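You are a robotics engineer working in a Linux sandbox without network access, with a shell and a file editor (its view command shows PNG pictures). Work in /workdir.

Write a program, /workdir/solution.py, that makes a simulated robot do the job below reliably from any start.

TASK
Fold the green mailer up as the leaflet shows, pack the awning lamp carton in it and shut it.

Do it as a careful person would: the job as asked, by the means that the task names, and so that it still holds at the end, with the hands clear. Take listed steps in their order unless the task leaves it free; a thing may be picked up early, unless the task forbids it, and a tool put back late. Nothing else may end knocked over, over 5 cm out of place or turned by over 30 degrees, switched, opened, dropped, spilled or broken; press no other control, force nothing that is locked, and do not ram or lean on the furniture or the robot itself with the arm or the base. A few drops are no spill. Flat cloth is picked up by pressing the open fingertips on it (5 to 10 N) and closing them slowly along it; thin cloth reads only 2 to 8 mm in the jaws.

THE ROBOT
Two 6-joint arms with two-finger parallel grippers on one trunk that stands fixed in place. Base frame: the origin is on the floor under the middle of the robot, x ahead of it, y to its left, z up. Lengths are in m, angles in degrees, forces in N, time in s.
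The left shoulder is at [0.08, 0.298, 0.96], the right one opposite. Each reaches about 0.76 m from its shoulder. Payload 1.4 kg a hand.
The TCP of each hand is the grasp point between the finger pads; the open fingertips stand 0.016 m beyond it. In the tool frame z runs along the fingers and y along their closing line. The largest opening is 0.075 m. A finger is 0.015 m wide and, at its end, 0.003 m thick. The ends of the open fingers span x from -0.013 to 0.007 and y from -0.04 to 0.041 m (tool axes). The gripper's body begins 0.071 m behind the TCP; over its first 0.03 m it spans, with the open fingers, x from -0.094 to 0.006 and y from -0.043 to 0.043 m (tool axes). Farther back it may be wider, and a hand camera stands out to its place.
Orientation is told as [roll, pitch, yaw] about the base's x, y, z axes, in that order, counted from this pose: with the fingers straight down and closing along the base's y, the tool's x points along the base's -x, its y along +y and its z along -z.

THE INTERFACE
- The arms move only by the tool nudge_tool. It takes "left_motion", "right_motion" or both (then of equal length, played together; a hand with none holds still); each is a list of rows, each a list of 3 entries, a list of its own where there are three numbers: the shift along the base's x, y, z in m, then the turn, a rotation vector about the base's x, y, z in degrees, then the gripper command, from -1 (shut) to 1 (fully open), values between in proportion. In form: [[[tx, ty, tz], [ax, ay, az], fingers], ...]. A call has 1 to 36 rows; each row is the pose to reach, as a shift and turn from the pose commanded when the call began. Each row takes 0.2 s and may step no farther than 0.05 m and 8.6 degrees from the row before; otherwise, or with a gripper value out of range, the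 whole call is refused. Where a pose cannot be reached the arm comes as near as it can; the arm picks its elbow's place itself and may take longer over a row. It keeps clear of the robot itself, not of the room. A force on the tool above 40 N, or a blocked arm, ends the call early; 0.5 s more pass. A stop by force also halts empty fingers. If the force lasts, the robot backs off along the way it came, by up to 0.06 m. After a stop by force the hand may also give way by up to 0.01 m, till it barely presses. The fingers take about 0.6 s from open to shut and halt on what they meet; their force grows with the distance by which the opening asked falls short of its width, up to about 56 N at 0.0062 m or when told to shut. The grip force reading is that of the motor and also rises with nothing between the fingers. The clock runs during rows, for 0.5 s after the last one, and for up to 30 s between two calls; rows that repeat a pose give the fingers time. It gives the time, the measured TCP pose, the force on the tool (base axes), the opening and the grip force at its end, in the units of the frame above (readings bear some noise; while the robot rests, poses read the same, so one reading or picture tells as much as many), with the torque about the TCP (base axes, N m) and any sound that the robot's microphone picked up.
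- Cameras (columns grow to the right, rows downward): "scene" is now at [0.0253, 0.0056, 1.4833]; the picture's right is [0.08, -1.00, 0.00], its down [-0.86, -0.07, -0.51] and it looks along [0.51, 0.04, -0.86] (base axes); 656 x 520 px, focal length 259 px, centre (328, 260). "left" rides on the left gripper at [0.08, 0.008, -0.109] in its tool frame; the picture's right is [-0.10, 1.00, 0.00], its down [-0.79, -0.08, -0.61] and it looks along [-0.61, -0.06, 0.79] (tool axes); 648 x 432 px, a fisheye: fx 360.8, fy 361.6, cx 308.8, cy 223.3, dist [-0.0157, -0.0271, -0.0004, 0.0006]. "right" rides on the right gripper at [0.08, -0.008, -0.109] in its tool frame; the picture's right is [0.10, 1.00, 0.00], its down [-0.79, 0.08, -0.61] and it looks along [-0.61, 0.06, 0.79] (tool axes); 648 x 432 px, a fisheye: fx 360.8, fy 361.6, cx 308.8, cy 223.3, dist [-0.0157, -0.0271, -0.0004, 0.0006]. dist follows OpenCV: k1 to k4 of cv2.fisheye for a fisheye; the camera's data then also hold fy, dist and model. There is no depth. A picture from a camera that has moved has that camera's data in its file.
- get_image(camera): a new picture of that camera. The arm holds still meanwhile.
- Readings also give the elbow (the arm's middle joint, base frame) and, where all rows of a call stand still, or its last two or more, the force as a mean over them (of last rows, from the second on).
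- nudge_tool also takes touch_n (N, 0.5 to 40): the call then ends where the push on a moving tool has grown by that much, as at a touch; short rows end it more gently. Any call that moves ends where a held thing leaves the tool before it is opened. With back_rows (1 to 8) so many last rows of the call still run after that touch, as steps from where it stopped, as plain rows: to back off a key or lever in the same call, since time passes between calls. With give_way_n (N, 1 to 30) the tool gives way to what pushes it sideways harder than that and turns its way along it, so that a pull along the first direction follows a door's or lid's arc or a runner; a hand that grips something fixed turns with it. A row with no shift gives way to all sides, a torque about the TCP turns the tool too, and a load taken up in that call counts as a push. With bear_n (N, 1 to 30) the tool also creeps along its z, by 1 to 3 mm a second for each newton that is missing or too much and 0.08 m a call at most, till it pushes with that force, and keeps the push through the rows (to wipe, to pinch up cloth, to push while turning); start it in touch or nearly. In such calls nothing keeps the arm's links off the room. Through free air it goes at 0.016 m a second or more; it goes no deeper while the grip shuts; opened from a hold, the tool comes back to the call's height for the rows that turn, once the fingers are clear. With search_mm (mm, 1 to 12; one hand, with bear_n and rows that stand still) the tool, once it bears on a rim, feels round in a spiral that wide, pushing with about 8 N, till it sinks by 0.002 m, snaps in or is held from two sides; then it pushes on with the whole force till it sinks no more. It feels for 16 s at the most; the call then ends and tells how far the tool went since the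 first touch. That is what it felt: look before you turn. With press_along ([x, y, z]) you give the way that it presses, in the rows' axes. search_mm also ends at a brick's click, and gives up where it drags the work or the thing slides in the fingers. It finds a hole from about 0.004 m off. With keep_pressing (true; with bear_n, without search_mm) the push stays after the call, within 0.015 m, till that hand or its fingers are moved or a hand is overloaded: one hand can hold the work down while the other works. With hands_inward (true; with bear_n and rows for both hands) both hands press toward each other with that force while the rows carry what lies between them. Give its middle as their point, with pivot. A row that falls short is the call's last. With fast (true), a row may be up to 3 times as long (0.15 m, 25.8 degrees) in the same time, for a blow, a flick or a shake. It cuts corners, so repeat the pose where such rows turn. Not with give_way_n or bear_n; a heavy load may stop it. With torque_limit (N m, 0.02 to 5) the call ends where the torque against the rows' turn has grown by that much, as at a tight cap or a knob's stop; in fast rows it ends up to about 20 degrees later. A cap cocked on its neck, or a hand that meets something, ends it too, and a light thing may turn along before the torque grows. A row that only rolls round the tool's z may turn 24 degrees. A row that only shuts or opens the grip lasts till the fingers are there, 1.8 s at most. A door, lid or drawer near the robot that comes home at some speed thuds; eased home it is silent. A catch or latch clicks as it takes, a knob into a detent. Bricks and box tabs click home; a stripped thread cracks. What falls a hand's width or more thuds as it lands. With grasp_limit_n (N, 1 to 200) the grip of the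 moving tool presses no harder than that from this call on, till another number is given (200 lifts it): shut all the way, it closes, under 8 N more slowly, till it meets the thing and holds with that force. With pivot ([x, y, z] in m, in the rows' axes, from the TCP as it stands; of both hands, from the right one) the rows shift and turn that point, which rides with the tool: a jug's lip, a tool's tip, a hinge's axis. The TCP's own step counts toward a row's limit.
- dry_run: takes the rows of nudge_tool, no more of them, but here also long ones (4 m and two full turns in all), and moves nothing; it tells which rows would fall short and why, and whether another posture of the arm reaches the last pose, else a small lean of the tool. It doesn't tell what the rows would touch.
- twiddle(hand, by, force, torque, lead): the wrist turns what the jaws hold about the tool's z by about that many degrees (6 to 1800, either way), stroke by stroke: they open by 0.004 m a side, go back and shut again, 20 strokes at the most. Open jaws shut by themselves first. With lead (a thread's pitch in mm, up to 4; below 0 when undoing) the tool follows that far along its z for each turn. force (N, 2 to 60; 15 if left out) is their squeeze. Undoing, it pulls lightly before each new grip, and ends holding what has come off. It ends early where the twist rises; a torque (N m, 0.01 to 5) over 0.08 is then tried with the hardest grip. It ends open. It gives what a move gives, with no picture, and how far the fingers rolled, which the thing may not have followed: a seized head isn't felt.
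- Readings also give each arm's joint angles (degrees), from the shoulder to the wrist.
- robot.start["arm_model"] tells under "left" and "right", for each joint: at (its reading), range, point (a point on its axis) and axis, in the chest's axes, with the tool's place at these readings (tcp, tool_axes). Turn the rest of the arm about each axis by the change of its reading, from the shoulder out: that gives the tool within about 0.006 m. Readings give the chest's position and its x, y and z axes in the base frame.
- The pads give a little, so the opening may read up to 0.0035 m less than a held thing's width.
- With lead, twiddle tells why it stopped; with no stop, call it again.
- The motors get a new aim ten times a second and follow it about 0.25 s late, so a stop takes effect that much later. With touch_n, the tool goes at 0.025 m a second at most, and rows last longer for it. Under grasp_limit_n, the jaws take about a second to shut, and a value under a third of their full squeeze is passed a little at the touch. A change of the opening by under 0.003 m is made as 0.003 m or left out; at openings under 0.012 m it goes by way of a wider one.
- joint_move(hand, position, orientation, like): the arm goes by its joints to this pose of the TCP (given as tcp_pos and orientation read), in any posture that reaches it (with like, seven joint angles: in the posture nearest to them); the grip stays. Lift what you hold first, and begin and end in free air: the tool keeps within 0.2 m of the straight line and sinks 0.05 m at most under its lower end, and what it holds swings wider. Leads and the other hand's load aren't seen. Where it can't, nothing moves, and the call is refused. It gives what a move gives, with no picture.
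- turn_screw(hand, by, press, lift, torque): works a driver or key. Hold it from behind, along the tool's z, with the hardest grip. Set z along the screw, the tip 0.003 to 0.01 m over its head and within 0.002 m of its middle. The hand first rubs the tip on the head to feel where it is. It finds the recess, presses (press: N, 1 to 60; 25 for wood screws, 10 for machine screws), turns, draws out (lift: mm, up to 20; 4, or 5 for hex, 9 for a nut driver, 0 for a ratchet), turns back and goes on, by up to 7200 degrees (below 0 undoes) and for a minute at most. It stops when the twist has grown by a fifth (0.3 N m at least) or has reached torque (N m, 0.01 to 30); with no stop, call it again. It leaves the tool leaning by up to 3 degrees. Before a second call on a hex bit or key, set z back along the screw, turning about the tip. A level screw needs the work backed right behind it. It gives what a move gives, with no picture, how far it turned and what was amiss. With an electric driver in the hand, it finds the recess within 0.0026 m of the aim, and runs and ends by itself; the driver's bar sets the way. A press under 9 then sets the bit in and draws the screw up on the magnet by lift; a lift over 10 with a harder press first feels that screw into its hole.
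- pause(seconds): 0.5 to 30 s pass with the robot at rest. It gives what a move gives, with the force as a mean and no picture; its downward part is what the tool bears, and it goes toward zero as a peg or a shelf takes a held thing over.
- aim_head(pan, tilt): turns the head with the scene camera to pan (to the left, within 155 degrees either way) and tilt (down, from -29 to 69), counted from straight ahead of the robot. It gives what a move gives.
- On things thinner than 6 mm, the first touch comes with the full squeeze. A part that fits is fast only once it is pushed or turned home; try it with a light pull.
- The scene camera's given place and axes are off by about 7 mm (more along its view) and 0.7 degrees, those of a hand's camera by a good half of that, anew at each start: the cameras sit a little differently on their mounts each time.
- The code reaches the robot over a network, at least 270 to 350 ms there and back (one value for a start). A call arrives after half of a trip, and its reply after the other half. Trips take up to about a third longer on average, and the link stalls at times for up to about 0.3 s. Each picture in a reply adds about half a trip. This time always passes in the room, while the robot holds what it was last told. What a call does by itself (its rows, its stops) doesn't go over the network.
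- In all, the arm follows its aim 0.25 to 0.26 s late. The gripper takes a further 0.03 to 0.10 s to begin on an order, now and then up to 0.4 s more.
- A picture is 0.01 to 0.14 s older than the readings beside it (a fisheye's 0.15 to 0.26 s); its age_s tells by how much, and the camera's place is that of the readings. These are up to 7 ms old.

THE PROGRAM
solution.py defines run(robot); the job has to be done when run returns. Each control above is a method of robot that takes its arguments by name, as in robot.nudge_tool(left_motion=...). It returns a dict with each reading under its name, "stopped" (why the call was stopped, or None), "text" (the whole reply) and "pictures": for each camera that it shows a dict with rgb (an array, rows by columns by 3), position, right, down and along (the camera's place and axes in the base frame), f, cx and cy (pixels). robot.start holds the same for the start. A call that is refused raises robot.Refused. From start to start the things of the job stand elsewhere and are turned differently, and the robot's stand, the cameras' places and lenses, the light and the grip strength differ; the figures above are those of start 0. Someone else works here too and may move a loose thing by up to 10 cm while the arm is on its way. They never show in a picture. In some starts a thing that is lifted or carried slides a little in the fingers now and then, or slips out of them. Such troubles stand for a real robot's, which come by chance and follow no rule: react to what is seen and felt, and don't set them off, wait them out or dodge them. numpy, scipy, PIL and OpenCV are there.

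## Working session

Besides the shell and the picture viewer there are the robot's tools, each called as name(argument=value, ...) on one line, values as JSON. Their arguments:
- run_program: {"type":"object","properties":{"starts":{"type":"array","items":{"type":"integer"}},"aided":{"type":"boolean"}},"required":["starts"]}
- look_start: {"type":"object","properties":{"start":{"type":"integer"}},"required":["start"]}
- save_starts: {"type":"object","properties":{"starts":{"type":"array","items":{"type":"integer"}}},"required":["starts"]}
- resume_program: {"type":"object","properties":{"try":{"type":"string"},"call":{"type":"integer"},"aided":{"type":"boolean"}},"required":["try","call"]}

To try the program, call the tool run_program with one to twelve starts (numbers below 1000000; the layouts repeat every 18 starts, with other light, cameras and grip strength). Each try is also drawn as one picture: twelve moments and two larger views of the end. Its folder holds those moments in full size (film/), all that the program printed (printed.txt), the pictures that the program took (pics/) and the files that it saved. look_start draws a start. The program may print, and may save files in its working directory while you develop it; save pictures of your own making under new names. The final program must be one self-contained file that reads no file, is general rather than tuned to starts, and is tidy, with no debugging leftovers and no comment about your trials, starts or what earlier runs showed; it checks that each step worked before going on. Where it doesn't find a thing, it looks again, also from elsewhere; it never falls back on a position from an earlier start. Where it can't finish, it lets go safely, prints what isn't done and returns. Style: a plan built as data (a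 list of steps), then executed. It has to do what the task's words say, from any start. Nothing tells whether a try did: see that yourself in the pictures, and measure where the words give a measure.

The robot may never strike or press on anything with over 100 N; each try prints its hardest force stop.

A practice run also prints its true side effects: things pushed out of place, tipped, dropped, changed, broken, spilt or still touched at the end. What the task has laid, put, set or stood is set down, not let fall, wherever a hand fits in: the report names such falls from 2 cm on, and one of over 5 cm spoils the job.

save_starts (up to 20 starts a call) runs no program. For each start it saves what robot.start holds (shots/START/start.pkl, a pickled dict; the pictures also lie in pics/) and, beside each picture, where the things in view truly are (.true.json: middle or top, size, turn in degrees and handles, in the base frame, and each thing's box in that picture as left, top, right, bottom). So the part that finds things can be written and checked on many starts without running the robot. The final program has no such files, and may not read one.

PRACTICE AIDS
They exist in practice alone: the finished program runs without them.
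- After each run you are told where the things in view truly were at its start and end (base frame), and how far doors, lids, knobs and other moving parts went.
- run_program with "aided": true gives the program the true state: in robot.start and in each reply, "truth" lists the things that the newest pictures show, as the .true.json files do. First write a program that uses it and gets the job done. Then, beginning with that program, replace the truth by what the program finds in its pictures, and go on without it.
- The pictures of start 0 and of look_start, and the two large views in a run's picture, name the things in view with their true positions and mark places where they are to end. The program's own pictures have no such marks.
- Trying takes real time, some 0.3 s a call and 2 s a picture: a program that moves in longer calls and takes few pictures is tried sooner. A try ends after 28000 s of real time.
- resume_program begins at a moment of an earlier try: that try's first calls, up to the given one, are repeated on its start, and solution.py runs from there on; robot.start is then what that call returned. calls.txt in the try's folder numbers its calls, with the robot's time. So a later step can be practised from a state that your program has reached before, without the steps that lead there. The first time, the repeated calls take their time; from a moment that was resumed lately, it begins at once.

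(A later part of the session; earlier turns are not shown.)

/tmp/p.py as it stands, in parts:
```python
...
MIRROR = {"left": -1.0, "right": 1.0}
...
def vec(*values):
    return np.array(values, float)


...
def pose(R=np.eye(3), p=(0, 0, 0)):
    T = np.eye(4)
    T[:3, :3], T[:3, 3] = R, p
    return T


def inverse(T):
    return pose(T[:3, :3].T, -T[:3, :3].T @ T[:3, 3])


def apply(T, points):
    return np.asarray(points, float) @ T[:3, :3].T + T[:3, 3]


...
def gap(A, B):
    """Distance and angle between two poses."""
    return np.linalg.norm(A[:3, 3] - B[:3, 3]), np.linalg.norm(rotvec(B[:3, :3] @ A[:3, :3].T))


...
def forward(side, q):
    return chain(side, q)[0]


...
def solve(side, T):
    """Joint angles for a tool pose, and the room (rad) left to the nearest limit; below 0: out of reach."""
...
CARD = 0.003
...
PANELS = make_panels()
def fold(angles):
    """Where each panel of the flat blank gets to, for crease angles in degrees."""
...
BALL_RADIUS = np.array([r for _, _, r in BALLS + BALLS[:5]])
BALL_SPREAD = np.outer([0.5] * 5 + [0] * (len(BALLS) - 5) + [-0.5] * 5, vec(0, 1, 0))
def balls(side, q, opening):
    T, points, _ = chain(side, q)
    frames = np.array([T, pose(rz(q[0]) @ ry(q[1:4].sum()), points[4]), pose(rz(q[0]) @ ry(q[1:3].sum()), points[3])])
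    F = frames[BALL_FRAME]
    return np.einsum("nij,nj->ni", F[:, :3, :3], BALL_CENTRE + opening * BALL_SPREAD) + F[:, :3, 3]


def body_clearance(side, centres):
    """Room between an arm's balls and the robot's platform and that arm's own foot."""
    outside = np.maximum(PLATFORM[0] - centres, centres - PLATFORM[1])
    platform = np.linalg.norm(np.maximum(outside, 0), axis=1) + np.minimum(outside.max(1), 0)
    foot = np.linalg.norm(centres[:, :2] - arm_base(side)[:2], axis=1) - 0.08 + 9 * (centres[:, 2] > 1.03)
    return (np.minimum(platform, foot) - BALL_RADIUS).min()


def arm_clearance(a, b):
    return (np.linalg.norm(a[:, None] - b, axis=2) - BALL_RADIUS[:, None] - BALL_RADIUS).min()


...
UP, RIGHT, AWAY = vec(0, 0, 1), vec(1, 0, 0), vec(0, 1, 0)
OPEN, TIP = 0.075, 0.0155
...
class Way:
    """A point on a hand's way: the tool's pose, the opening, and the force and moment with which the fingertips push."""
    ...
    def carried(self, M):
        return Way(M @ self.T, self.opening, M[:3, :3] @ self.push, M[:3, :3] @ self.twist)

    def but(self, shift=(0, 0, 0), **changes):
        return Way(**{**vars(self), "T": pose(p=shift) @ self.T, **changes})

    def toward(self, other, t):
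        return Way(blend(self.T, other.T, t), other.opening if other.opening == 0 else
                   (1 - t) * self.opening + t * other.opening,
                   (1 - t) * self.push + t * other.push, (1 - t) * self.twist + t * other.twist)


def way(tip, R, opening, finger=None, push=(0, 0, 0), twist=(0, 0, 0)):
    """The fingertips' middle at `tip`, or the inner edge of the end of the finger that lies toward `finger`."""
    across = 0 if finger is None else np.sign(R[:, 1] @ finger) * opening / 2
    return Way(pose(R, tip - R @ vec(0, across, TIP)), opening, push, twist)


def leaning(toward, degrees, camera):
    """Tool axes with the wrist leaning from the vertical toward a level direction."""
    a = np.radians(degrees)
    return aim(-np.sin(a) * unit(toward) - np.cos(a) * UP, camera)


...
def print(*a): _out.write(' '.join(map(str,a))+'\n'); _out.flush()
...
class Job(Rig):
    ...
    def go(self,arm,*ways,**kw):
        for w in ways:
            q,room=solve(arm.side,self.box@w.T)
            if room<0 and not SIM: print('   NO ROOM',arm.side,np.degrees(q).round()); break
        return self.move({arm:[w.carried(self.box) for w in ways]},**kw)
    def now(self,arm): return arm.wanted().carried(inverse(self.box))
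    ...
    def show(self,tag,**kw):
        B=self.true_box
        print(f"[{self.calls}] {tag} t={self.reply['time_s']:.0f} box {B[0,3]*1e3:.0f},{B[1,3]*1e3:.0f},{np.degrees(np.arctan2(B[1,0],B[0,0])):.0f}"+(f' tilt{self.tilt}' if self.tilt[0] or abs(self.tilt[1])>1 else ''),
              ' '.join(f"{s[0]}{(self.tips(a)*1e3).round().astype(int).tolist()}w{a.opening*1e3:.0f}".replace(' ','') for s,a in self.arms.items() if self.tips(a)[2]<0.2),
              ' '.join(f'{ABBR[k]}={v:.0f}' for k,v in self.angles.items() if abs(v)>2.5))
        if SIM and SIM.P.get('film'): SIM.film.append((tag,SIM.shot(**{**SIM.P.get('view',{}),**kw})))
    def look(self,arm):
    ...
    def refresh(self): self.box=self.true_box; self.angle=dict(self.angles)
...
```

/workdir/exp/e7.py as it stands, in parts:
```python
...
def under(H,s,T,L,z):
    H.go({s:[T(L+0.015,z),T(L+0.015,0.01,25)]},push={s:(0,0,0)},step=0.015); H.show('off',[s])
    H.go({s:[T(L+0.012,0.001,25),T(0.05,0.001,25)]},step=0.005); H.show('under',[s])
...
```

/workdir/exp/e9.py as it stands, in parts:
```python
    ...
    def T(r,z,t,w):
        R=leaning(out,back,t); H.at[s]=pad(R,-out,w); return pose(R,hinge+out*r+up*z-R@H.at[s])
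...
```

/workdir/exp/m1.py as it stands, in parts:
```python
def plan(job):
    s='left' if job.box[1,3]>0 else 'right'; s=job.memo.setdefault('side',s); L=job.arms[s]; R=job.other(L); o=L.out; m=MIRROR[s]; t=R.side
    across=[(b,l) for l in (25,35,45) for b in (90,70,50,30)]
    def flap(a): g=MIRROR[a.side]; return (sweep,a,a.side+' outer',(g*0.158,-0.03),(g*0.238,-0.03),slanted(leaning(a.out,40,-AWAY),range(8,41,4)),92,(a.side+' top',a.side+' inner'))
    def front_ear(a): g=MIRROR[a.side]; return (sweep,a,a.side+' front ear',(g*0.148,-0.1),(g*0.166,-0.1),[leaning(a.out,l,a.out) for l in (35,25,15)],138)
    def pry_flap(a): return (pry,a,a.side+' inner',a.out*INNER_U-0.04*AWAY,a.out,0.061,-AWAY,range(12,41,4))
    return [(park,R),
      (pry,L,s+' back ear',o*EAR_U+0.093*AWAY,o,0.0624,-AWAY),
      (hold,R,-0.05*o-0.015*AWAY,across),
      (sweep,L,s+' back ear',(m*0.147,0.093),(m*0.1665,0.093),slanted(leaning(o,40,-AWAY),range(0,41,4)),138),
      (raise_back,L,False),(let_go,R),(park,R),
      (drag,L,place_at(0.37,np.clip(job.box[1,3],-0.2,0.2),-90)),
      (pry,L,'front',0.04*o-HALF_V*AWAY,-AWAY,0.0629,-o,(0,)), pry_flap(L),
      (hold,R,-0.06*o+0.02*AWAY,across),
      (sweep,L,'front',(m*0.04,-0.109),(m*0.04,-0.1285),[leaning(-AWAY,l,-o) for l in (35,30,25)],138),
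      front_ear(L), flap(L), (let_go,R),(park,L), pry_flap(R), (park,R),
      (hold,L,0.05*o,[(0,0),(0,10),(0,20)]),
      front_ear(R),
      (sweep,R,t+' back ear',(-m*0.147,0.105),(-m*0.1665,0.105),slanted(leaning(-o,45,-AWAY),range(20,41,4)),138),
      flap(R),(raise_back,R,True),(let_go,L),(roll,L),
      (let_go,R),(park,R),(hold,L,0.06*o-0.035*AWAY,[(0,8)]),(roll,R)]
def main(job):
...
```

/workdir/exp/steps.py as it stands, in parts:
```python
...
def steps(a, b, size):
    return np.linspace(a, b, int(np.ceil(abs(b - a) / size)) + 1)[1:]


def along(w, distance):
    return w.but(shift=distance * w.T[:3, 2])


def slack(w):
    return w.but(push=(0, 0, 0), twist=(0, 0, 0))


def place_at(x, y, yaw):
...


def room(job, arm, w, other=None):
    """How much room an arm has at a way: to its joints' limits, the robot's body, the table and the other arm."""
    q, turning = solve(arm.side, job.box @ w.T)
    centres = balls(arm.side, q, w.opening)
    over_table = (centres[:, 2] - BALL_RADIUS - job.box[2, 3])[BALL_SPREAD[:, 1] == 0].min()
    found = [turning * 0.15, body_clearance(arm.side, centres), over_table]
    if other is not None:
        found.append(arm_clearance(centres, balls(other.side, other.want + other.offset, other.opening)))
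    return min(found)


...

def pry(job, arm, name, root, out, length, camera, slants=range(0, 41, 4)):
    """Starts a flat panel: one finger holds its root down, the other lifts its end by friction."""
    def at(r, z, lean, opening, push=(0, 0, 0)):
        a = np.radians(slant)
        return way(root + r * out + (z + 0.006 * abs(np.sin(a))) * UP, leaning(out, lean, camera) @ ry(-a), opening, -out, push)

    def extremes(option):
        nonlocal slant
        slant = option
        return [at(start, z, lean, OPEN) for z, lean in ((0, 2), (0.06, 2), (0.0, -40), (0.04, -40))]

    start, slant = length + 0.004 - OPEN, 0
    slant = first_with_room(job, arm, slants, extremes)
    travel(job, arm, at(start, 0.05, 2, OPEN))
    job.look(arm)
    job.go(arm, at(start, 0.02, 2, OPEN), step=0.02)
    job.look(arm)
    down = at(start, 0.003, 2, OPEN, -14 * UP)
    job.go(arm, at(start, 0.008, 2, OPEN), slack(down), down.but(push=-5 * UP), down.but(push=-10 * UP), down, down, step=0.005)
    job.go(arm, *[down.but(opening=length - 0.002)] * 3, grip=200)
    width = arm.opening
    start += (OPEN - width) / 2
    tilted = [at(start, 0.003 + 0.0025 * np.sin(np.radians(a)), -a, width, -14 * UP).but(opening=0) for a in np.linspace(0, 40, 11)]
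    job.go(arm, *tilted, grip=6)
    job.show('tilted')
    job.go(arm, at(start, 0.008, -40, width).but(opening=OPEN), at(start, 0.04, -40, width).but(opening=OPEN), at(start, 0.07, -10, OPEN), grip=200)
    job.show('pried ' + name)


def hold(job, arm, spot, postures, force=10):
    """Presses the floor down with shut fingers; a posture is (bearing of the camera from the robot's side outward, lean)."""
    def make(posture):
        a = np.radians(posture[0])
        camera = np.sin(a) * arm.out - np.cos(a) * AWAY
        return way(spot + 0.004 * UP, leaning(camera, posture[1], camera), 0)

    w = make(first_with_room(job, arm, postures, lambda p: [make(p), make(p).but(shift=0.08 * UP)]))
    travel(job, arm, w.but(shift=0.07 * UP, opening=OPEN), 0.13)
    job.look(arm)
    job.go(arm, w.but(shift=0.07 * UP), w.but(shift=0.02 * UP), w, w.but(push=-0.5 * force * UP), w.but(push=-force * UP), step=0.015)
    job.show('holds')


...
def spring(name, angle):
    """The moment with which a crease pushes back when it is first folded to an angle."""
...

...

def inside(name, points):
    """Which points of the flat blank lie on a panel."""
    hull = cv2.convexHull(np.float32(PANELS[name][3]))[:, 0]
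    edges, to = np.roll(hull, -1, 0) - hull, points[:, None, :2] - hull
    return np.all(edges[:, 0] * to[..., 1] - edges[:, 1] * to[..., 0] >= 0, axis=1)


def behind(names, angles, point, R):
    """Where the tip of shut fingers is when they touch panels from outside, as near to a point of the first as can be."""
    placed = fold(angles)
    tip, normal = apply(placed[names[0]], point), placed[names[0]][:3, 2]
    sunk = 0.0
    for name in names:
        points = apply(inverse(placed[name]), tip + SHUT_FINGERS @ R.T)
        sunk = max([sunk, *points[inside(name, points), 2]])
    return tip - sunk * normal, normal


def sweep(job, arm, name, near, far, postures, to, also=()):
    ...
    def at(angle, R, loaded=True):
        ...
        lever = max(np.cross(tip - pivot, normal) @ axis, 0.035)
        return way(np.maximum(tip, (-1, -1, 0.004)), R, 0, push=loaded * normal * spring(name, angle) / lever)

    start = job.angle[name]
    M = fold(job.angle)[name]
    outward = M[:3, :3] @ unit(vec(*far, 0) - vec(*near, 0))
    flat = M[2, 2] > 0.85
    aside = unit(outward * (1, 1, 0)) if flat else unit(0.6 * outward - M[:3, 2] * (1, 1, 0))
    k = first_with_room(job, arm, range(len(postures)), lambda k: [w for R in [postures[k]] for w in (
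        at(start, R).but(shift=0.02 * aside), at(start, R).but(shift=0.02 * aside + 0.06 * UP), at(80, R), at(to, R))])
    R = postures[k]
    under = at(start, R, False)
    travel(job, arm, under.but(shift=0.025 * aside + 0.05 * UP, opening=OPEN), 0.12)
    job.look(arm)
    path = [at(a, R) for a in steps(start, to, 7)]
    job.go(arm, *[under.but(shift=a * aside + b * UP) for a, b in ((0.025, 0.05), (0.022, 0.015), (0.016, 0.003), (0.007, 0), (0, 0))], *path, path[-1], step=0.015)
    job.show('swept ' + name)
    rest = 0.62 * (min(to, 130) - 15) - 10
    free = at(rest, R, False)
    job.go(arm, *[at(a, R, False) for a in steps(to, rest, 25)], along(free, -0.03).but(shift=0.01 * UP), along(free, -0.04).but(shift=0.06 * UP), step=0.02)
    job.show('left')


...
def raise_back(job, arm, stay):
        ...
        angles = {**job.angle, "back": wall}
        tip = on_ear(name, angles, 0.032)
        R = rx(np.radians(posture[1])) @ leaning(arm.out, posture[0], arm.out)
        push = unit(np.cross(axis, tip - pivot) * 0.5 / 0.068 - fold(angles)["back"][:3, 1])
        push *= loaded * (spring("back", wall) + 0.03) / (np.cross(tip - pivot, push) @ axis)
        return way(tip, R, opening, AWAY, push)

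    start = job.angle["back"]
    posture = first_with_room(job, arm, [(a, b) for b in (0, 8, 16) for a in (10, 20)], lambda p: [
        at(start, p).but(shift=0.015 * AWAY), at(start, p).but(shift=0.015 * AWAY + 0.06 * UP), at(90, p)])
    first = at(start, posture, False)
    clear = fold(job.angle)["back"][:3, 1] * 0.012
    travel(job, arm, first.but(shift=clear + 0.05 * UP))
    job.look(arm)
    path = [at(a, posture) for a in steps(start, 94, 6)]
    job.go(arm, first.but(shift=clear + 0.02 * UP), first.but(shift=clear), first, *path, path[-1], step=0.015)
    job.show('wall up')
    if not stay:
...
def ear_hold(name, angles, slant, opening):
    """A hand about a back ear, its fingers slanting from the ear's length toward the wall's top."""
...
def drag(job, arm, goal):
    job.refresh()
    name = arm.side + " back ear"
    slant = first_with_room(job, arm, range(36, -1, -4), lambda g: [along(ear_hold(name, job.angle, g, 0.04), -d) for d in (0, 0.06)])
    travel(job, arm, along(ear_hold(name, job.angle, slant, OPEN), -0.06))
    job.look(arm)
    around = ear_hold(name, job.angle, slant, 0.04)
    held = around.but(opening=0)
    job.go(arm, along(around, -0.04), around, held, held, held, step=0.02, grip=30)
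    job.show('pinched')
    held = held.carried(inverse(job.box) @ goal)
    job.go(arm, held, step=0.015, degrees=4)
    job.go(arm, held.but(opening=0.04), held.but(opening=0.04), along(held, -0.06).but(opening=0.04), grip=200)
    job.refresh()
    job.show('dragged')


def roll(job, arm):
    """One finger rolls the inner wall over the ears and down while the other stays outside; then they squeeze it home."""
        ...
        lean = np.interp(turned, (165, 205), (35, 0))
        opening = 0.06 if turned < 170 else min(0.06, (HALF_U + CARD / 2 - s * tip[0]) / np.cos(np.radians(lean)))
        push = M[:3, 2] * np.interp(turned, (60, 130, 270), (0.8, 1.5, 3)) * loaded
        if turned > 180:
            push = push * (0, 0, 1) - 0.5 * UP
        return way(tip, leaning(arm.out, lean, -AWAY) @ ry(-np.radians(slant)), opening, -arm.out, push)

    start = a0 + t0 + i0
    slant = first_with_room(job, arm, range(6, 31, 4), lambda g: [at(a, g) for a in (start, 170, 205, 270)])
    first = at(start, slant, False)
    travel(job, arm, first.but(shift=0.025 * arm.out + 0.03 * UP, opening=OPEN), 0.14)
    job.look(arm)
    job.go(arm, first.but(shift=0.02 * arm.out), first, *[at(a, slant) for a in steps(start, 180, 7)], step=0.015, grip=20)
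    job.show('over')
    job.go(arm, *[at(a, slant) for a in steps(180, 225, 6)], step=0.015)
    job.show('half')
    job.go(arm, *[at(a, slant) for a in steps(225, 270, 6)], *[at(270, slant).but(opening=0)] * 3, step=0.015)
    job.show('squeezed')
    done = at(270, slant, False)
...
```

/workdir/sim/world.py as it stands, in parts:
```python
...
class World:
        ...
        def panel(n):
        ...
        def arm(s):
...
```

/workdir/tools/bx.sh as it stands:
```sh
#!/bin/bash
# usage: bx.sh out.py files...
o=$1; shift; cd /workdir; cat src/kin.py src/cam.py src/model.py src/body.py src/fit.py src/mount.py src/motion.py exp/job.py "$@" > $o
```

View /workdir/start0/pics/000_scene.png

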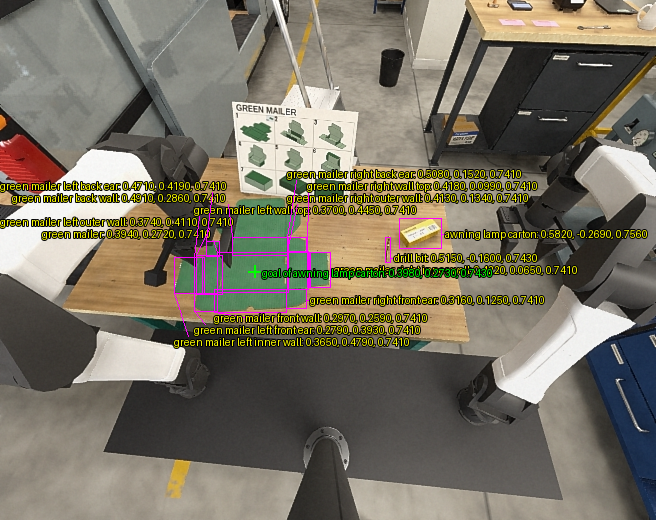

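```bash
cd /workdir; python3 - <<'E'
import re
s=open('exp/steps.py').read()
a=s.index('def room(job'); b=s.index('def pry(job')
new='''def rim_planes(outline):
    corners = cv2.convexHull(np.float32(outline))[:, 0].astype(float)
    edges = np.roll(corners, -1, 0) - corners
    normals = edges[:, ::-1] * (1, -1) / np.linalg.norm(edges, axis=1, keepdims=True)
    return normals, np.sum(normals * corners, 1)


RIMS = {name: rim_planes(panel[3]) for name, panel in PANELS.items()}


def beside(name, points):
    """How far outside a panel's rim points of the flat blank lie; below 0 on the panel."""
    return (points[:, :2] @ RIMS[name][0].T - RIMS[name][1]).max(1)


def card_clearance(placed, points):
    """How far points lie from the nearest panel."""
    local = {name: apply(inverse(M), points) for name, M in placed.items()}
    return np.min([np.hypot(np.maximum(beside(name, p), 0), p[:, 2] - CARD / 2) for name, p in local.items()], 0) - CARD / 2


def room(job, arm, w, placed=None, whole=False):
    """How much room an arm has at a way: to its joints' limits, the robot's body, the table, the other arm and the card."""
    q, turning = solve(arm.side, job.box @ w.T)
    centres, other = balls(arm.side, q, w.opening), job.other(arm)
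    counted = whole | (BALL_SPREAD[:, 1] == 0)
    found = [turning * 0.15, body_clearance(arm.side, centres), (centres[:, 2] - BALL_RADIUS - job.box[2, 3])[counted].min(),
             arm_clearance(centres, balls(other.side, other.want + other.offset, other.opening))]
    if placed:
        found.append((card_clearance(placed, apply(inverse(job.box), centres)) - BALL_RADIUS)[counted].min())
    return min(found)


def first_with_room(job, arm, options, make, need=0.01):
    """The first option whose ways leave the arm room enough, else the one that leaves most.
    `make` gives an option's ways, each with the crease angles that have changed by then."""
    rooms = []
    for option in options:
        rooms.append(min(room(job, arm, w, fold({**job.angle, **angles})) for w, angles in make(option)))
        if rooms[-1] >= need:
            break
    if max(rooms) < need or len(rooms) > 1: print('   option', int(np.argmax(rooms)), 'of', len(options), round(max(rooms), 3))
    return options[int(np.argmax(rooms))]


def by_joints(job, arm, a, b):
    """Ways from one way to another with the tool's place going straight and the wrist's joints turning evenly."""
    qa, qb = (solve(arm.side, job.box @ w.T)[0] for w in (a, b))
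    count = int(max(gap(a.T, b.T)[0] / 0.045, np.abs(qb - qa).max() / 0.135)) + 1
    return [Way(pose(job.box[:3, :3].T @ forward(arm.side, qa + t * (qb - qa))[:3, :3], a.toward(b, t).T[:3, 3]),
                a.toward(b, t).opening) for t in np.arange(1, count + 1) / count]


def travel(job, arm, goal):
    """Takes the hand through free air, by the shortest of some detours that keeps it clear of everything."""
    here, placed = slack(job.now(arm)), fold(job.angle)

    def lifted(w, height, shift):
        return w.but(shift=UP * max(0, height - w.T[2, 3]) + shift)

    shifts = [vec(0, 0, 0), -0.05 * AWAY, 0.07 * arm.out - 0.03 * AWAY, 0.04 * AWAY]
    routes = [[here, lifted(here, h, a), lifted(goal, h, b), goal] for h in (0.08, 0.12, 0.16, 0.2, 0.25) for a in shifts for b in shifts]
    routes.sort(key=lambda r: sum(gap(a.T, b.T)[0] for a, b in zip(r, r[1:])))
    ends = [(w.T[:3, 3], room(job, arm, w, placed, True)) for w in (here, goal)]
    best, most = None, -np.inf
    for route in routes:
        path, spare = [w for a, b in zip(route, route[1:]) for w in by_joints(job, arm, a, b)], 0.0
        for w in path:
            need = min([0.025] + [free - 0.002 + 0.15 * np.linalg.norm(w.T[:3, 3] - p) for p, free in ends])
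            spare = min(spare, room(job, arm, w, placed, True) - need)
            if spare <= most:
                break
        if spare > most:
            best, most = path, spare
        if most == 0:
            break
    if most < 0 or min(f for _, f in ends) < 0.005: print('   travel spare', round(most, 3), [round(f, 3) for _, f in ends])
    job.go(arm, *best, step=0.047, degrees=8.2)


def park(job, arm):
    job.refresh()
    travel(job, arm, way(vec(0.3, -0.46 * MIRROR[arm.side], 0.95), leaning(vec(-1, 0, 0), 0, vec(-1, 0, 0)), OPEN).carried(inverse(job.box)))


'''
s=s[:a]+new+s[b:]
s=s.replace("return [at(start, z, lean, OPEN) for z, lean in","return [(at(start, z, lean, OPEN), {}) for z, lean in")
s=s.replace("lambda p: [make(p), make(p).but(shift=0.08 * UP)]))\n    travel(job, arm, w.but(shift=0.07 * UP, opening=OPEN), 0.13)","lambda p: [(make(p), {}), (make(p).but(shift=0.08 * UP), {})]))\n    travel(job, arm, w.but(shift=0.09 * UP, opening=OPEN))")
s=s.replace("job.go(arm, w.but(shift=0.07 * UP), w.but","job.go(arm, w.but(shift=0.09 * UP), w.but(shift=0.09 * UP), w.but")
a=s.index('def inside('); b=s.index('def behind(')
s=s[:a]+s[b:]
s=s.replace("points[inside(name, points), 2]","points[beside(name, points) < 0, 2]")
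s=s.replace("""lambda k: [w for R in [postures[k]] for w in (
        at(start, R).but(shift=0.02 * aside), at(start, R).but(shift=0.02 * aside + 0.06 * UP), at(80, R), at(to, R))])""",
"""lambda k: [w for R in [postures[k]] for w in (
        (at(start, R).but(shift=0.018 * aside), {}), (at(start, R).but(shift=0.018 * aside + 0.05 * UP), {}),
        (at(80, R), {name: 80}), (at(to, R), {name: to}))], need=0.005)""")
s=s.replace("travel(job, arm, under.but(shift=0.025 * aside + 0.05 * UP, opening=OPEN), 0.12)","travel(job, arm, under.but(shift=0.018 * aside + 0.05 * UP))")
s=s.replace("((0.025, 0.05), (0.022, 0.015), (0.016, 0.003), (0.007, 0), (0, 0))","((0.018, 0.015), (0.014, 0.003), (0.007, 0), (0, 0))")
s=s.replace("""[(a, b) for b in (0, 8, 16) for a in (10, 20)], lambda p: [
        at(start, p).but(shift=0.015 * AWAY), at(start, p).but(shift=0.015 * AWAY + 0.06 * UP), at(90, p)])""",
"""[(a, b) for b in (0, 8, 16) for a in (10, 20, 30)], lambda p: [
        (at(start, p).but(shift=0.015 * AWAY), {}), (at(start, p).but(shift=0.015 * AWAY + 0.05 * UP), {}),
        (at(70, p), {"back": 70}), (at(90, p), {"back": 90})])""")
s=s.replace("lambda g: [along(ear_hold(name, job.angle, g, 0.04), -d) for d in (0, 0.06)])","lambda g: [(along(ear_hold(name, job.angle, g, 0.04), -d), {}) for d in (0, 0.06)])")
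s=s.replace("lambda g: [at(a, g) for a in (start, 170, 205, 270)])","lambda g: [(at(a, g), {outer: min(90, a - t0 - i0), top: 90 * (a > 170), inner: 90 * (a > 170)}) for a in (start, 170, 205, 270)])")
s=s.replace("travel(job, arm, first.but(shift=0.025 * arm.out + 0.03 * UP, opening=OPEN), 0.14)","travel(job, arm, first.but(shift=0.03 * arm.out + 0.01 * UP))")
open('exp/steps.py','w').write(s)
m=open('exp/m1.py').read()
m=m.replace("for l in (35,30,25)],138)","for l in (35,25,15,10,5)],138)").replace("place_at(0.37,","place_at(0.385,")
open('exp/m1.py','w').write(m)
E
tools/bx.sh /tmp/p.py exp/steps.py exp/m1.py; time python3 sim/run.py /tmp/p.py 2 keep=16 2>&1 | cut -c1-230
```

```text
== 0 park right
== 1 pry left
[8] tilted t=13 box 342,136,-78 l[-130,93,24]w58 LBE=40
[9] pried left back ear t=16 box 343,134,-78 l[-146,94,77]w75 LBE=15
== 2 hold right
[12] holds t=24 box 343,134,-78 l[-145,93,77]w75 r[51,-17,6]w0 LBE=16
== 3 sweep left
[15] swept left back ear t=33 box 343,133,-78 l[-80,93,34]w0 r[51,-17,6]w0 LBE=131
[16] left t=35 box 343,133,-78 l[-154,92,128]w0 r[51,-17,6]w0 LBE=70
== 4 raise_back left
   option 2 of 9 0.018
[19] wall up t=47 box 342,133,-78 l[-117,-3,59]w75 r[51,-16,6]w0 back=90 lid=-4 LBE=75
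[20] left t=49 box 342,133,-78 l[-118,65,126]w75 r[51,-16,6]w0 back=37 lid=-4 LBE=70
== 5 let_go right
== 6 park right
== 7 drag left
[25] pinched t=62 box 344,132,-77 l[-118,69,42]w2 back=36 lid=-5 LBE=68
[27] dragged t=66 box 384,144,-91 l[-135,69,98]w40 back=37 lid=-5 LBE=68
== 8 pry left
[34] tilted t=80 box 385,143,-91 l[-40,-91,24]w58 front=40 back=38 lid=-5 LBE=68
[35] pried front t=83 box 378,143,-91 l[-41,-97,76]w75 front=14 back=37 lid=-5 LBE=68
== 9 pry left
[42] tilted t=97 box 379,143,-90 l[-201,-41,24]w56 front=14 back=36 lid=-5 LBE=68 LI=41
[43] pried left inner t=99 box 380,141,-90 l[-215,-39,78]w75 front=14 back=36 lid=-5 LBE=68 LI=18
== 10 hold right
[46] holds t=107 box 380,141,-90 l[-215,-39,78]w75 r[60,17,6]w0 front=14 back=36 lid=-5 LBE=68 LI=17
== 11 sweep left
   option 3 of 5 0.001
   travel spare 0.0 [np.float64(0.062), np.float64(0.001)]
[49] swept front t=118 box 385,142,-92 l[-35,-41,35]w0 r[60,17,6]w0 front=131 back=36 lid=-5 LBE=68 LI=17
[50] left t=121 box 385,142,-92 l[-36,-114,130]w0 r[60,17,6]w0 front=68 back=36 lid=-5 LBE=68 LI=17
== 12 sweep left
[53] swept left front ear t=135 box 385,141,-92 l[-87,-47,46]w0 r[60,17,6]w0 front=73 back=37 lid=-5 LFE=130 LBE=68 LI=17
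[54] left t=138 box 385,141,-92 l[-160,-50,137]w0 r[60,17,6]w0 front=68 back=36 lid=-5 LFE=70 LBE=68 LI=17
== 13 sweep left
[57] swept left outer t=149 box 385,141,-92 l[-113,-30,51]w0 r[60,17,6]w0 front=65 back=36 lid=-5 LFE=90 LBE=92 LO=90 LT=4 LI=18
[58] left t=152 box 385,141,-92 l[-190,-36,101]w0 r[59,17,6]w0 front=67 back=36 lid=-5 LFE=69 LBE=69 LO=44 LT=5 LI=18
== 14 let_go right
== 15 park left
   travel spare 0.0 [np.float64(-0.001), np.float64(0.038)]
== 16 pry right
   option 1 of 8 0.012
[67] tilted t=172 box 385,140,-91 r[196,-41,18]w44 front=68 back=36 lid=-5 LFE=68 LBE=68 LO=42 LT=4 LI=18 RT=-8 RI=9
[68] pried right inner t=174 box 384,137,-91 r[209,-40,78]w75 front=68 back=36 lid=-5 LFE=68 LBE=68 LO=42 LT=4 LI=18 RI=13
== 17 park right
== 18 hold left
[72] holds t=184 box 384,137,-91 l[-49,-2,3]w0 front=68 back=37 lid=-5 LFE=68 LBE=68 LO=43 LT=4 LI=18 RI=14
== 19 sweep right
[75] swept right front ear t=196 box 383,138,-91 l[-49,-1,3]w0 r[86,-47,44]w0 front=70 back=36 lid=-5 LFE=69 LBE=68 LO=43 LT=4 LI=18 RFE=130 RI=14
[76] left t=199 box 382,138,-90 l[-49,-1,3]w0 r[161,-50,137]w0 front=68 back=36 lid=-5 LFE=68 LBE=68 LO=43 LT=4 LI=18 RFE=69 RI=14
== 20 sweep right
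[79] swept right back ear t=210 box 382,138,-90 l[-49,-1,3]w0 r[78,83,50]w0 front=68 back=27 lid=-5 LFE=68 LBE=68 LO=42 LT=4 LI=18 RFE=68 RBE=130 RI=14
[80] left t=212 box 382,138,-90 l[-49,-1,3]w0 r[157,63,138]w0 front=68 back=36 lid=-5 LFE=68 LBE=68 LO=43 LT=4 LI=18 RFE=68 RBE=68 RI=14
== 21 sweep right
[83] swept right outer t=220 box 380,139,-90 l[-49,0,3]w0 r[117,-25,46]w0 front=64 back=36 lid=-5 LFE=68 LBE=68 LO=43 LT=4 LI=18 RFE=87 RBE=85 RO=85 RT=4 RI=15
[84] left t=223 box 380,139,-91 l[-49,0,3]w0 r[194,-30,97]w0 front=68 back=36 lid=-5 LFE=68 LBE=68 LO=43 LT=4 LI=18 RFE=69 RBE=68 RO=41 RT=4 RI=16
== 22 raise_back right
   option 2 of 9 0.015
   travel spare 0.0 [np.float64(-0.004), np.float64(0.048)]
[87] wall up t=233 box 379,140,-91 l[-49,1,3]w0 r[113,-3,68]w75 front=68 back=71 lid=-10 LFE=68 LBE=69 LO=42 LT=4 LI=18 RFE=68 RBE=80 RO=40 RT=3 RI=14
[88] on ears t=234 box 379,140,-91 l[-49,1,3]w0 r[124,-10,60]w64 front=67 back=78 lid=-25 LFE=68 LBE=73 LO=40 LT=4 LI=18 RFE=56 RBE=74 RO=33 RT=3 RI=14
== 23 let_go left
== 24 roll left
[92] over t=246 box 378,97,-92 tilt(59, 93) l[-86,-35,58]w52 r[112,-16,27]w64 front=62 back=50 lid=-4 LFE=68 LBE=68 LO=-4 LT=4 LI=18 RFE=73 RBE=68 RO=59 RT=3 RI=14 RW=4
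[93] half t=248 box 382,79,-95 tilt(67, 106) l[-104,-44,37]w38 r[96,-17,24]w64 front=62 back=46 lid=-6 LFE=68 LBE=68 LT=5 LI=18 RFE=75 RBE=69 RO=62 RT=5 RI=14 RW=3
[94] squeezed t=252 box 382,83,-95 tilt(65, 100) l[-113,-42,23]w0 r[100,-17,24]w64 front=62 back=46 lid=-6 LFE=68 LBE=68 LT=6 LI=19 RFE=75 RBE=69 RO=62 RT=3 RI=14
[95] rolled t=254 box 382,80,-95 tilt(66, 103) l[-117,-43,93]w35 r[97,-17,24]w64 front=62 back=46 lid=-6 LFE=68 LBE=68 LT=5 LI=18 RFE=75 RBE=69 RO=62 RT=4 RI=14
== 25 let_go right
== 26 park right
== 27 hold left
[100] holds t=267 box 378,38,-96 tilt(84, 140) l[-74,-39,1]w0 front=67 back=43 lid=-8 LFE=68 LBE=68 LO=-4 LT=5 LI=18 RFE=73 RBE=67 RO=55 RT=9 RI=19
== 28 roll right
   option 1 of 7 0.01
[103] over t=275 box 378,38,-96 tilt(84, 140) l[-74,-39,1]w0 r[93,-34,54]w52 front=67 back=43 lid=-8 LFE=68 LBE=68 LO=-3 LT=5 LI=18 RFE=73 RBE=67 RO=55 RT=9 RI=19
[104] half t=277 box 378,38,-95 tilt(84, 140) l[-74,-38,1]w0 r[97,-35,32]w38 front=67 back=43 lid=-8 LFE=68 LBE=67 LO=-3 LT=5 LI=18 RFE=73 RBE=67 RO=56 RT=9 RI=19
[105] squeezed t=280 box 378,37,-96 tilt(83, 140) l[-74,-39,1]w0 r[110,-32,16]w0 front=66 back=43 lid=-8 LFE=68 LBE=68 LO=-3 LT=5 LI=18 RFE=72 RBE=67 RO=55 RT=9 RI=19
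[106] rolled t=282 box 378,37,-97 tilt(83, 140) l[-74,-40,1]w0 r[109,-28,88]w35 front=66 back=43 lid=-8 LFE=68 LBE=60 LO=-3 LT=5 LI=18 RFE=72 RBE=67 RO=55 RT=9 RI=19

sim 282 real 25 {'k': 0.96, 'mu_f': 0.79, 'mu_c': 0.57, 'sett': 0.59}
real	0m26.355s
user	0m30.047s
sys	0m0.210s
```

View /workdir/out/film.png

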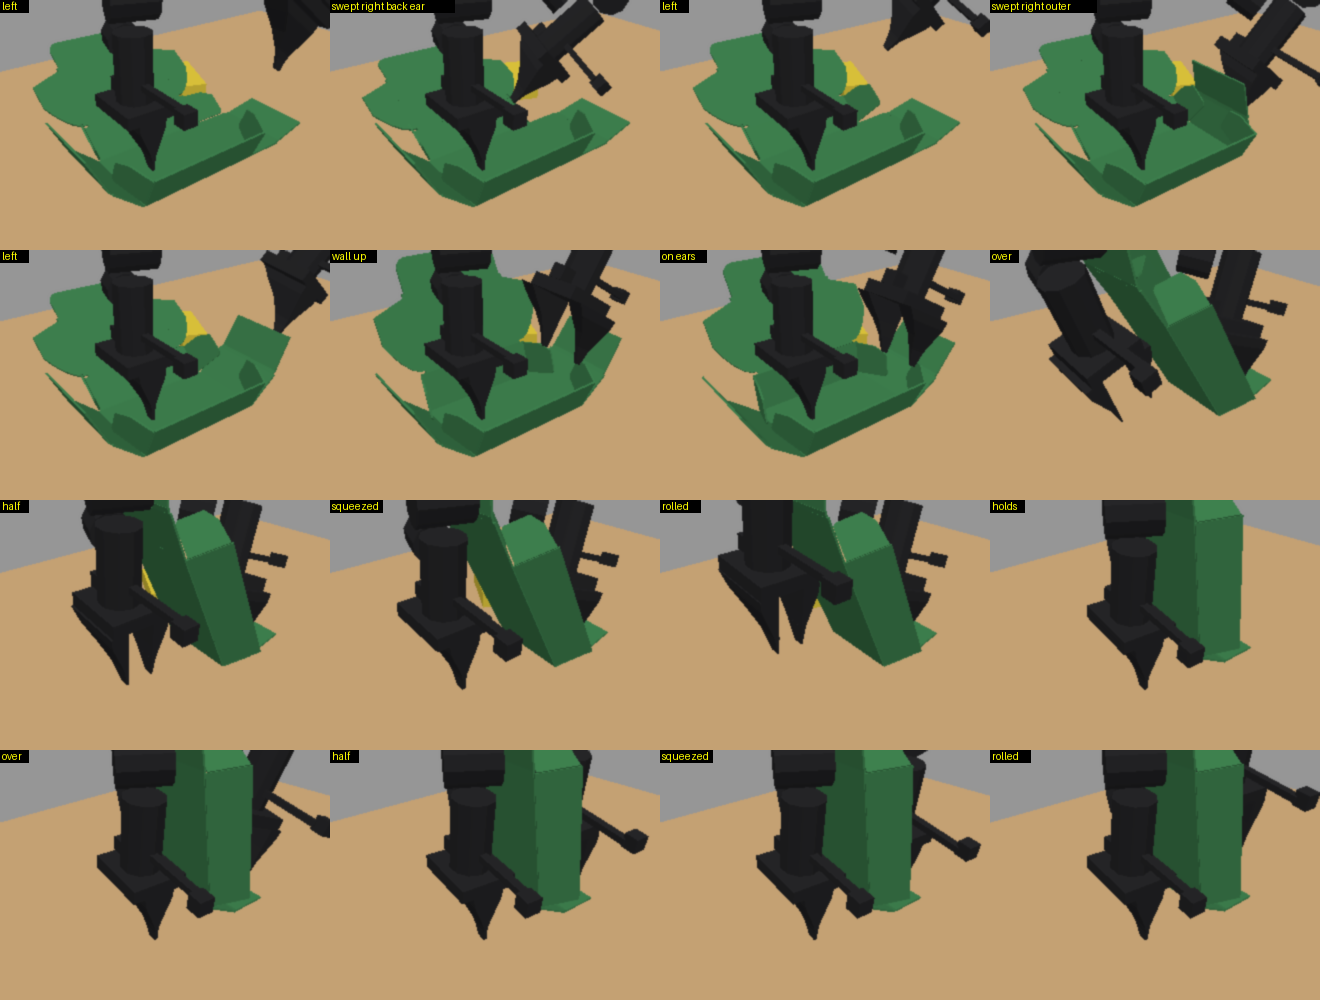

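```bash
cd /workdir; cat >> exp/steps.py <<'E'


def stand_back(job, arm):
    """Pinches a back ear, turns the back wall up by it and stays there."""
    job.refresh()
    name, start = arm.side + " back ear", dict(job.angle)

    def angles(t):
        return {**start, "back": (1 - t) * start["back"] + t * 91, name: start[name] + min(1, 2 * t) * (93 - start[name])}

    slant = first_with_room(job, arm, range(56, 19, -4), lambda g: [
        (along(ear_hold(name, start, g, 0.04), -0.06), {}), (ear_hold(name, start, g, 0.04), {}), (ear_hold(name, angles(1), g, 0), angles(1))], need=0.005)
    around = ear_hold(name, start, slant, 0.036)
    travel(job, arm, along(around, -0.06))
    job.look(arm)
    held = around.but(opening=0)
    job.go(arm, along(around, -0.04), around, held, held, held, step=0.02, grip=200)
    job.show('pinched')
    path = []
    for t in np.linspace(0, 1, 11)[1:]:
        w = ear_hold(name, angles(t), slant, 0)
        path.append(w.but(push=-8 * t * t * UP, twist=RIGHT * spring("back", angles(t)["back"]) * t))
    job.go(arm, *path, path[-1], step=0.015)
    job.show('stands')


def unpinch(job, arm):
    here = slack(job.now(arm))
    job.go(arm, here, here.but(opening=0.03), here.but(opening=0.03), along(here, -0.06).but(opening=0.03, shift=0.02 * UP), grip=200)
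    job.show('let go')
E
python3 - <<'E'
m=open('/workdir/exp/m1.py').read()
m=m.replace("(hold,L,0.05*o,[(0,0),(0,10),(0,20)])","(hold,L,0.06*o-0.035*AWAY,[(0,8),(0,15)])")
m=m.replace("(raise_back,R,True),(let_go,L),(roll,L),\n      (let_go,R),(park,R),","(stand_back,R),(let_go,L),(roll,L),\n      (unpinch,R),(park,R),")
open('/workdir/exp/m1.py','w').write(m)
E
cat > exp/r1.py <<'E'
RANGE=(22,99)
_main=main
def main(job):
    job.memo['side']='left'; L,R=job.arms['left'],job.arms['right']; hold(job,L,0.06*L.out-0.035*AWAY,[(0,8)]); _main(job)
E
cat > /tmp/A <<'E'
{'front':68,'back':44,'left front ear':68,'left back ear':68,'right front ear':68,'right back ear':68,'left outer':46,'right outer':46,'left top':5,'right top':5,'left inner':18,'right inner':18}
E
tools/bx.sh /tmp/p.py exp/steps.py exp/m1.py exp/r1.py; time python3 sim/run.py /tmp/p.py 2 keep=16 place="(0.385,0.14,-90)" angles="$(cat /tmp/A)" 2>&1 | cut -c1-230
```

```text
[3] holds t=6 box 385,140,-90 l[-61,-37,4]w0 r[607,-28,191]w75 front=68 back=35 lid=-5 LFE=68 LBE=68 LO=45 LT=5 LI=18 RFE=68 RBE=68 RO=44 RT=5 RI=18
== 22 stand_back right
   option 6 of 10 -0.001
[6] pinched t=12 box 385,140,-90 l[-61,-37,4]w0 r[118,70,43]w2 front=68 back=35 lid=-5 LFE=68 LBE=68 LO=45 LT=5 LI=18 RFE=68 RBE=68 RO=44 RT=5 RI=18
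[7] stands t=16 box 384,139,-91 l[-61,-37,4]w0 r[103,33,28]w2 front=68 back=89 lid=-5 LFE=68 LBE=86 LO=43 LT=5 LI=18 RFE=62 RBE=93 RO=38 RT=5 RI=18
== 23 let_go left
== 24 roll left
   option 3 of 7 0.014
[11] over t=27 box 386,143,-91 l[-87,-32,62]w52 r[104,34,26]w2 front=69 back=89 LFE=97 LBE=90 LO=90 LT=26 LI=66 RFE=52 RBE=92 RO=28 RT=4 RI=18
[12] half t=29 box 386,142,-92 l[-90,-30,46]w39 r[104,34,25]w2 front=73 back=89 LFE=92 LBE=90 LO=90 LT=28 LI=101 RFE=52 RBE=91 RO=24 RT=4 RI=18
   TEXT 13 click
[13] squeezed t=32 box 388,140,-92 l[-106,-28,25]w9 r[105,34,25]w2 front=77 back=89 LFE=91 LBE=89 LO=88 LT=91 LI=90 RFE=52 RBE=91 RO=19 RT=5 RI=18
[14] rolled t=34 box 387,140,-92 l[-106,-33,93]w35 r[104,34,24]w2 front=75 back=89 LFE=91 LBE=89 LO=88 LT=90 LI=89 RFE=52 RBE=91 RO=22 RT=5 RI=18
== 25 unpinch right
[15] let go t=36 box 376,144,-93 l[-103,-24,93]w35 r[101,-4,76]w30 front=73 back=82 LFE=90 LBE=89 LO=88 LT=89 LI=88 RFE=64 RBE=73 RO=30 RT=5 RI=18
== 26 park right
== 27 hold left
   option 0 of 1 0.002
[19] holds t=46 box 373,146,-93 l[-59,-37,3]w0 front=74 back=82 LFE=91 LBE=89 LO=88 LT=89 LI=89 RFE=66 RBE=68 RO=24 RT=5 RI=18
== 28 roll right
   option 1 of 7 0.007
[22] over t=55 box 370,143,-94 l[-60,-37,4]w0 r[79,-28,79]w52 front=74 back=82 LFE=91 LBE=90 LO=88 LT=89 LI=90 RFE=112 RBE=90 RO=52 RT=64 RI=52
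[23] half t=57 box 366,140,-97 l[-60,-37,4]w0 r[95,-26,65]w39 front=74 back=84 LFE=91 LBE=90 LO=88 LT=90 LI=90 RFE=99 RBE=80 RO=42 RT=67 RI=52
[24] squeezed t=60 box 364,140,-98 l[-61,-36,4]w0 r[133,-21,54]w14 front=76 back=82 LFE=91 LBE=89 LO=88 LT=89 LI=88 RFE=65 RBE=70 RO=13 RT=77 RI=45
[25] rolled t=62 box 364,139,-98 l[-61,-36,3]w0 r[108,-7,87]w35 front=76 back=82 LFE=90 LBE=89 LO=88 LT=88 LI=88 RFE=68 RBE=70 RO=24 RT=46 RI=36

sim 62 real 10 {'k': 0.96, 'mu_f': 0.79, 'mu_c': 0.57, 'sett': 0.59}
real	0m10.435s
user	0m11.808s
sys	0m0.116s
```

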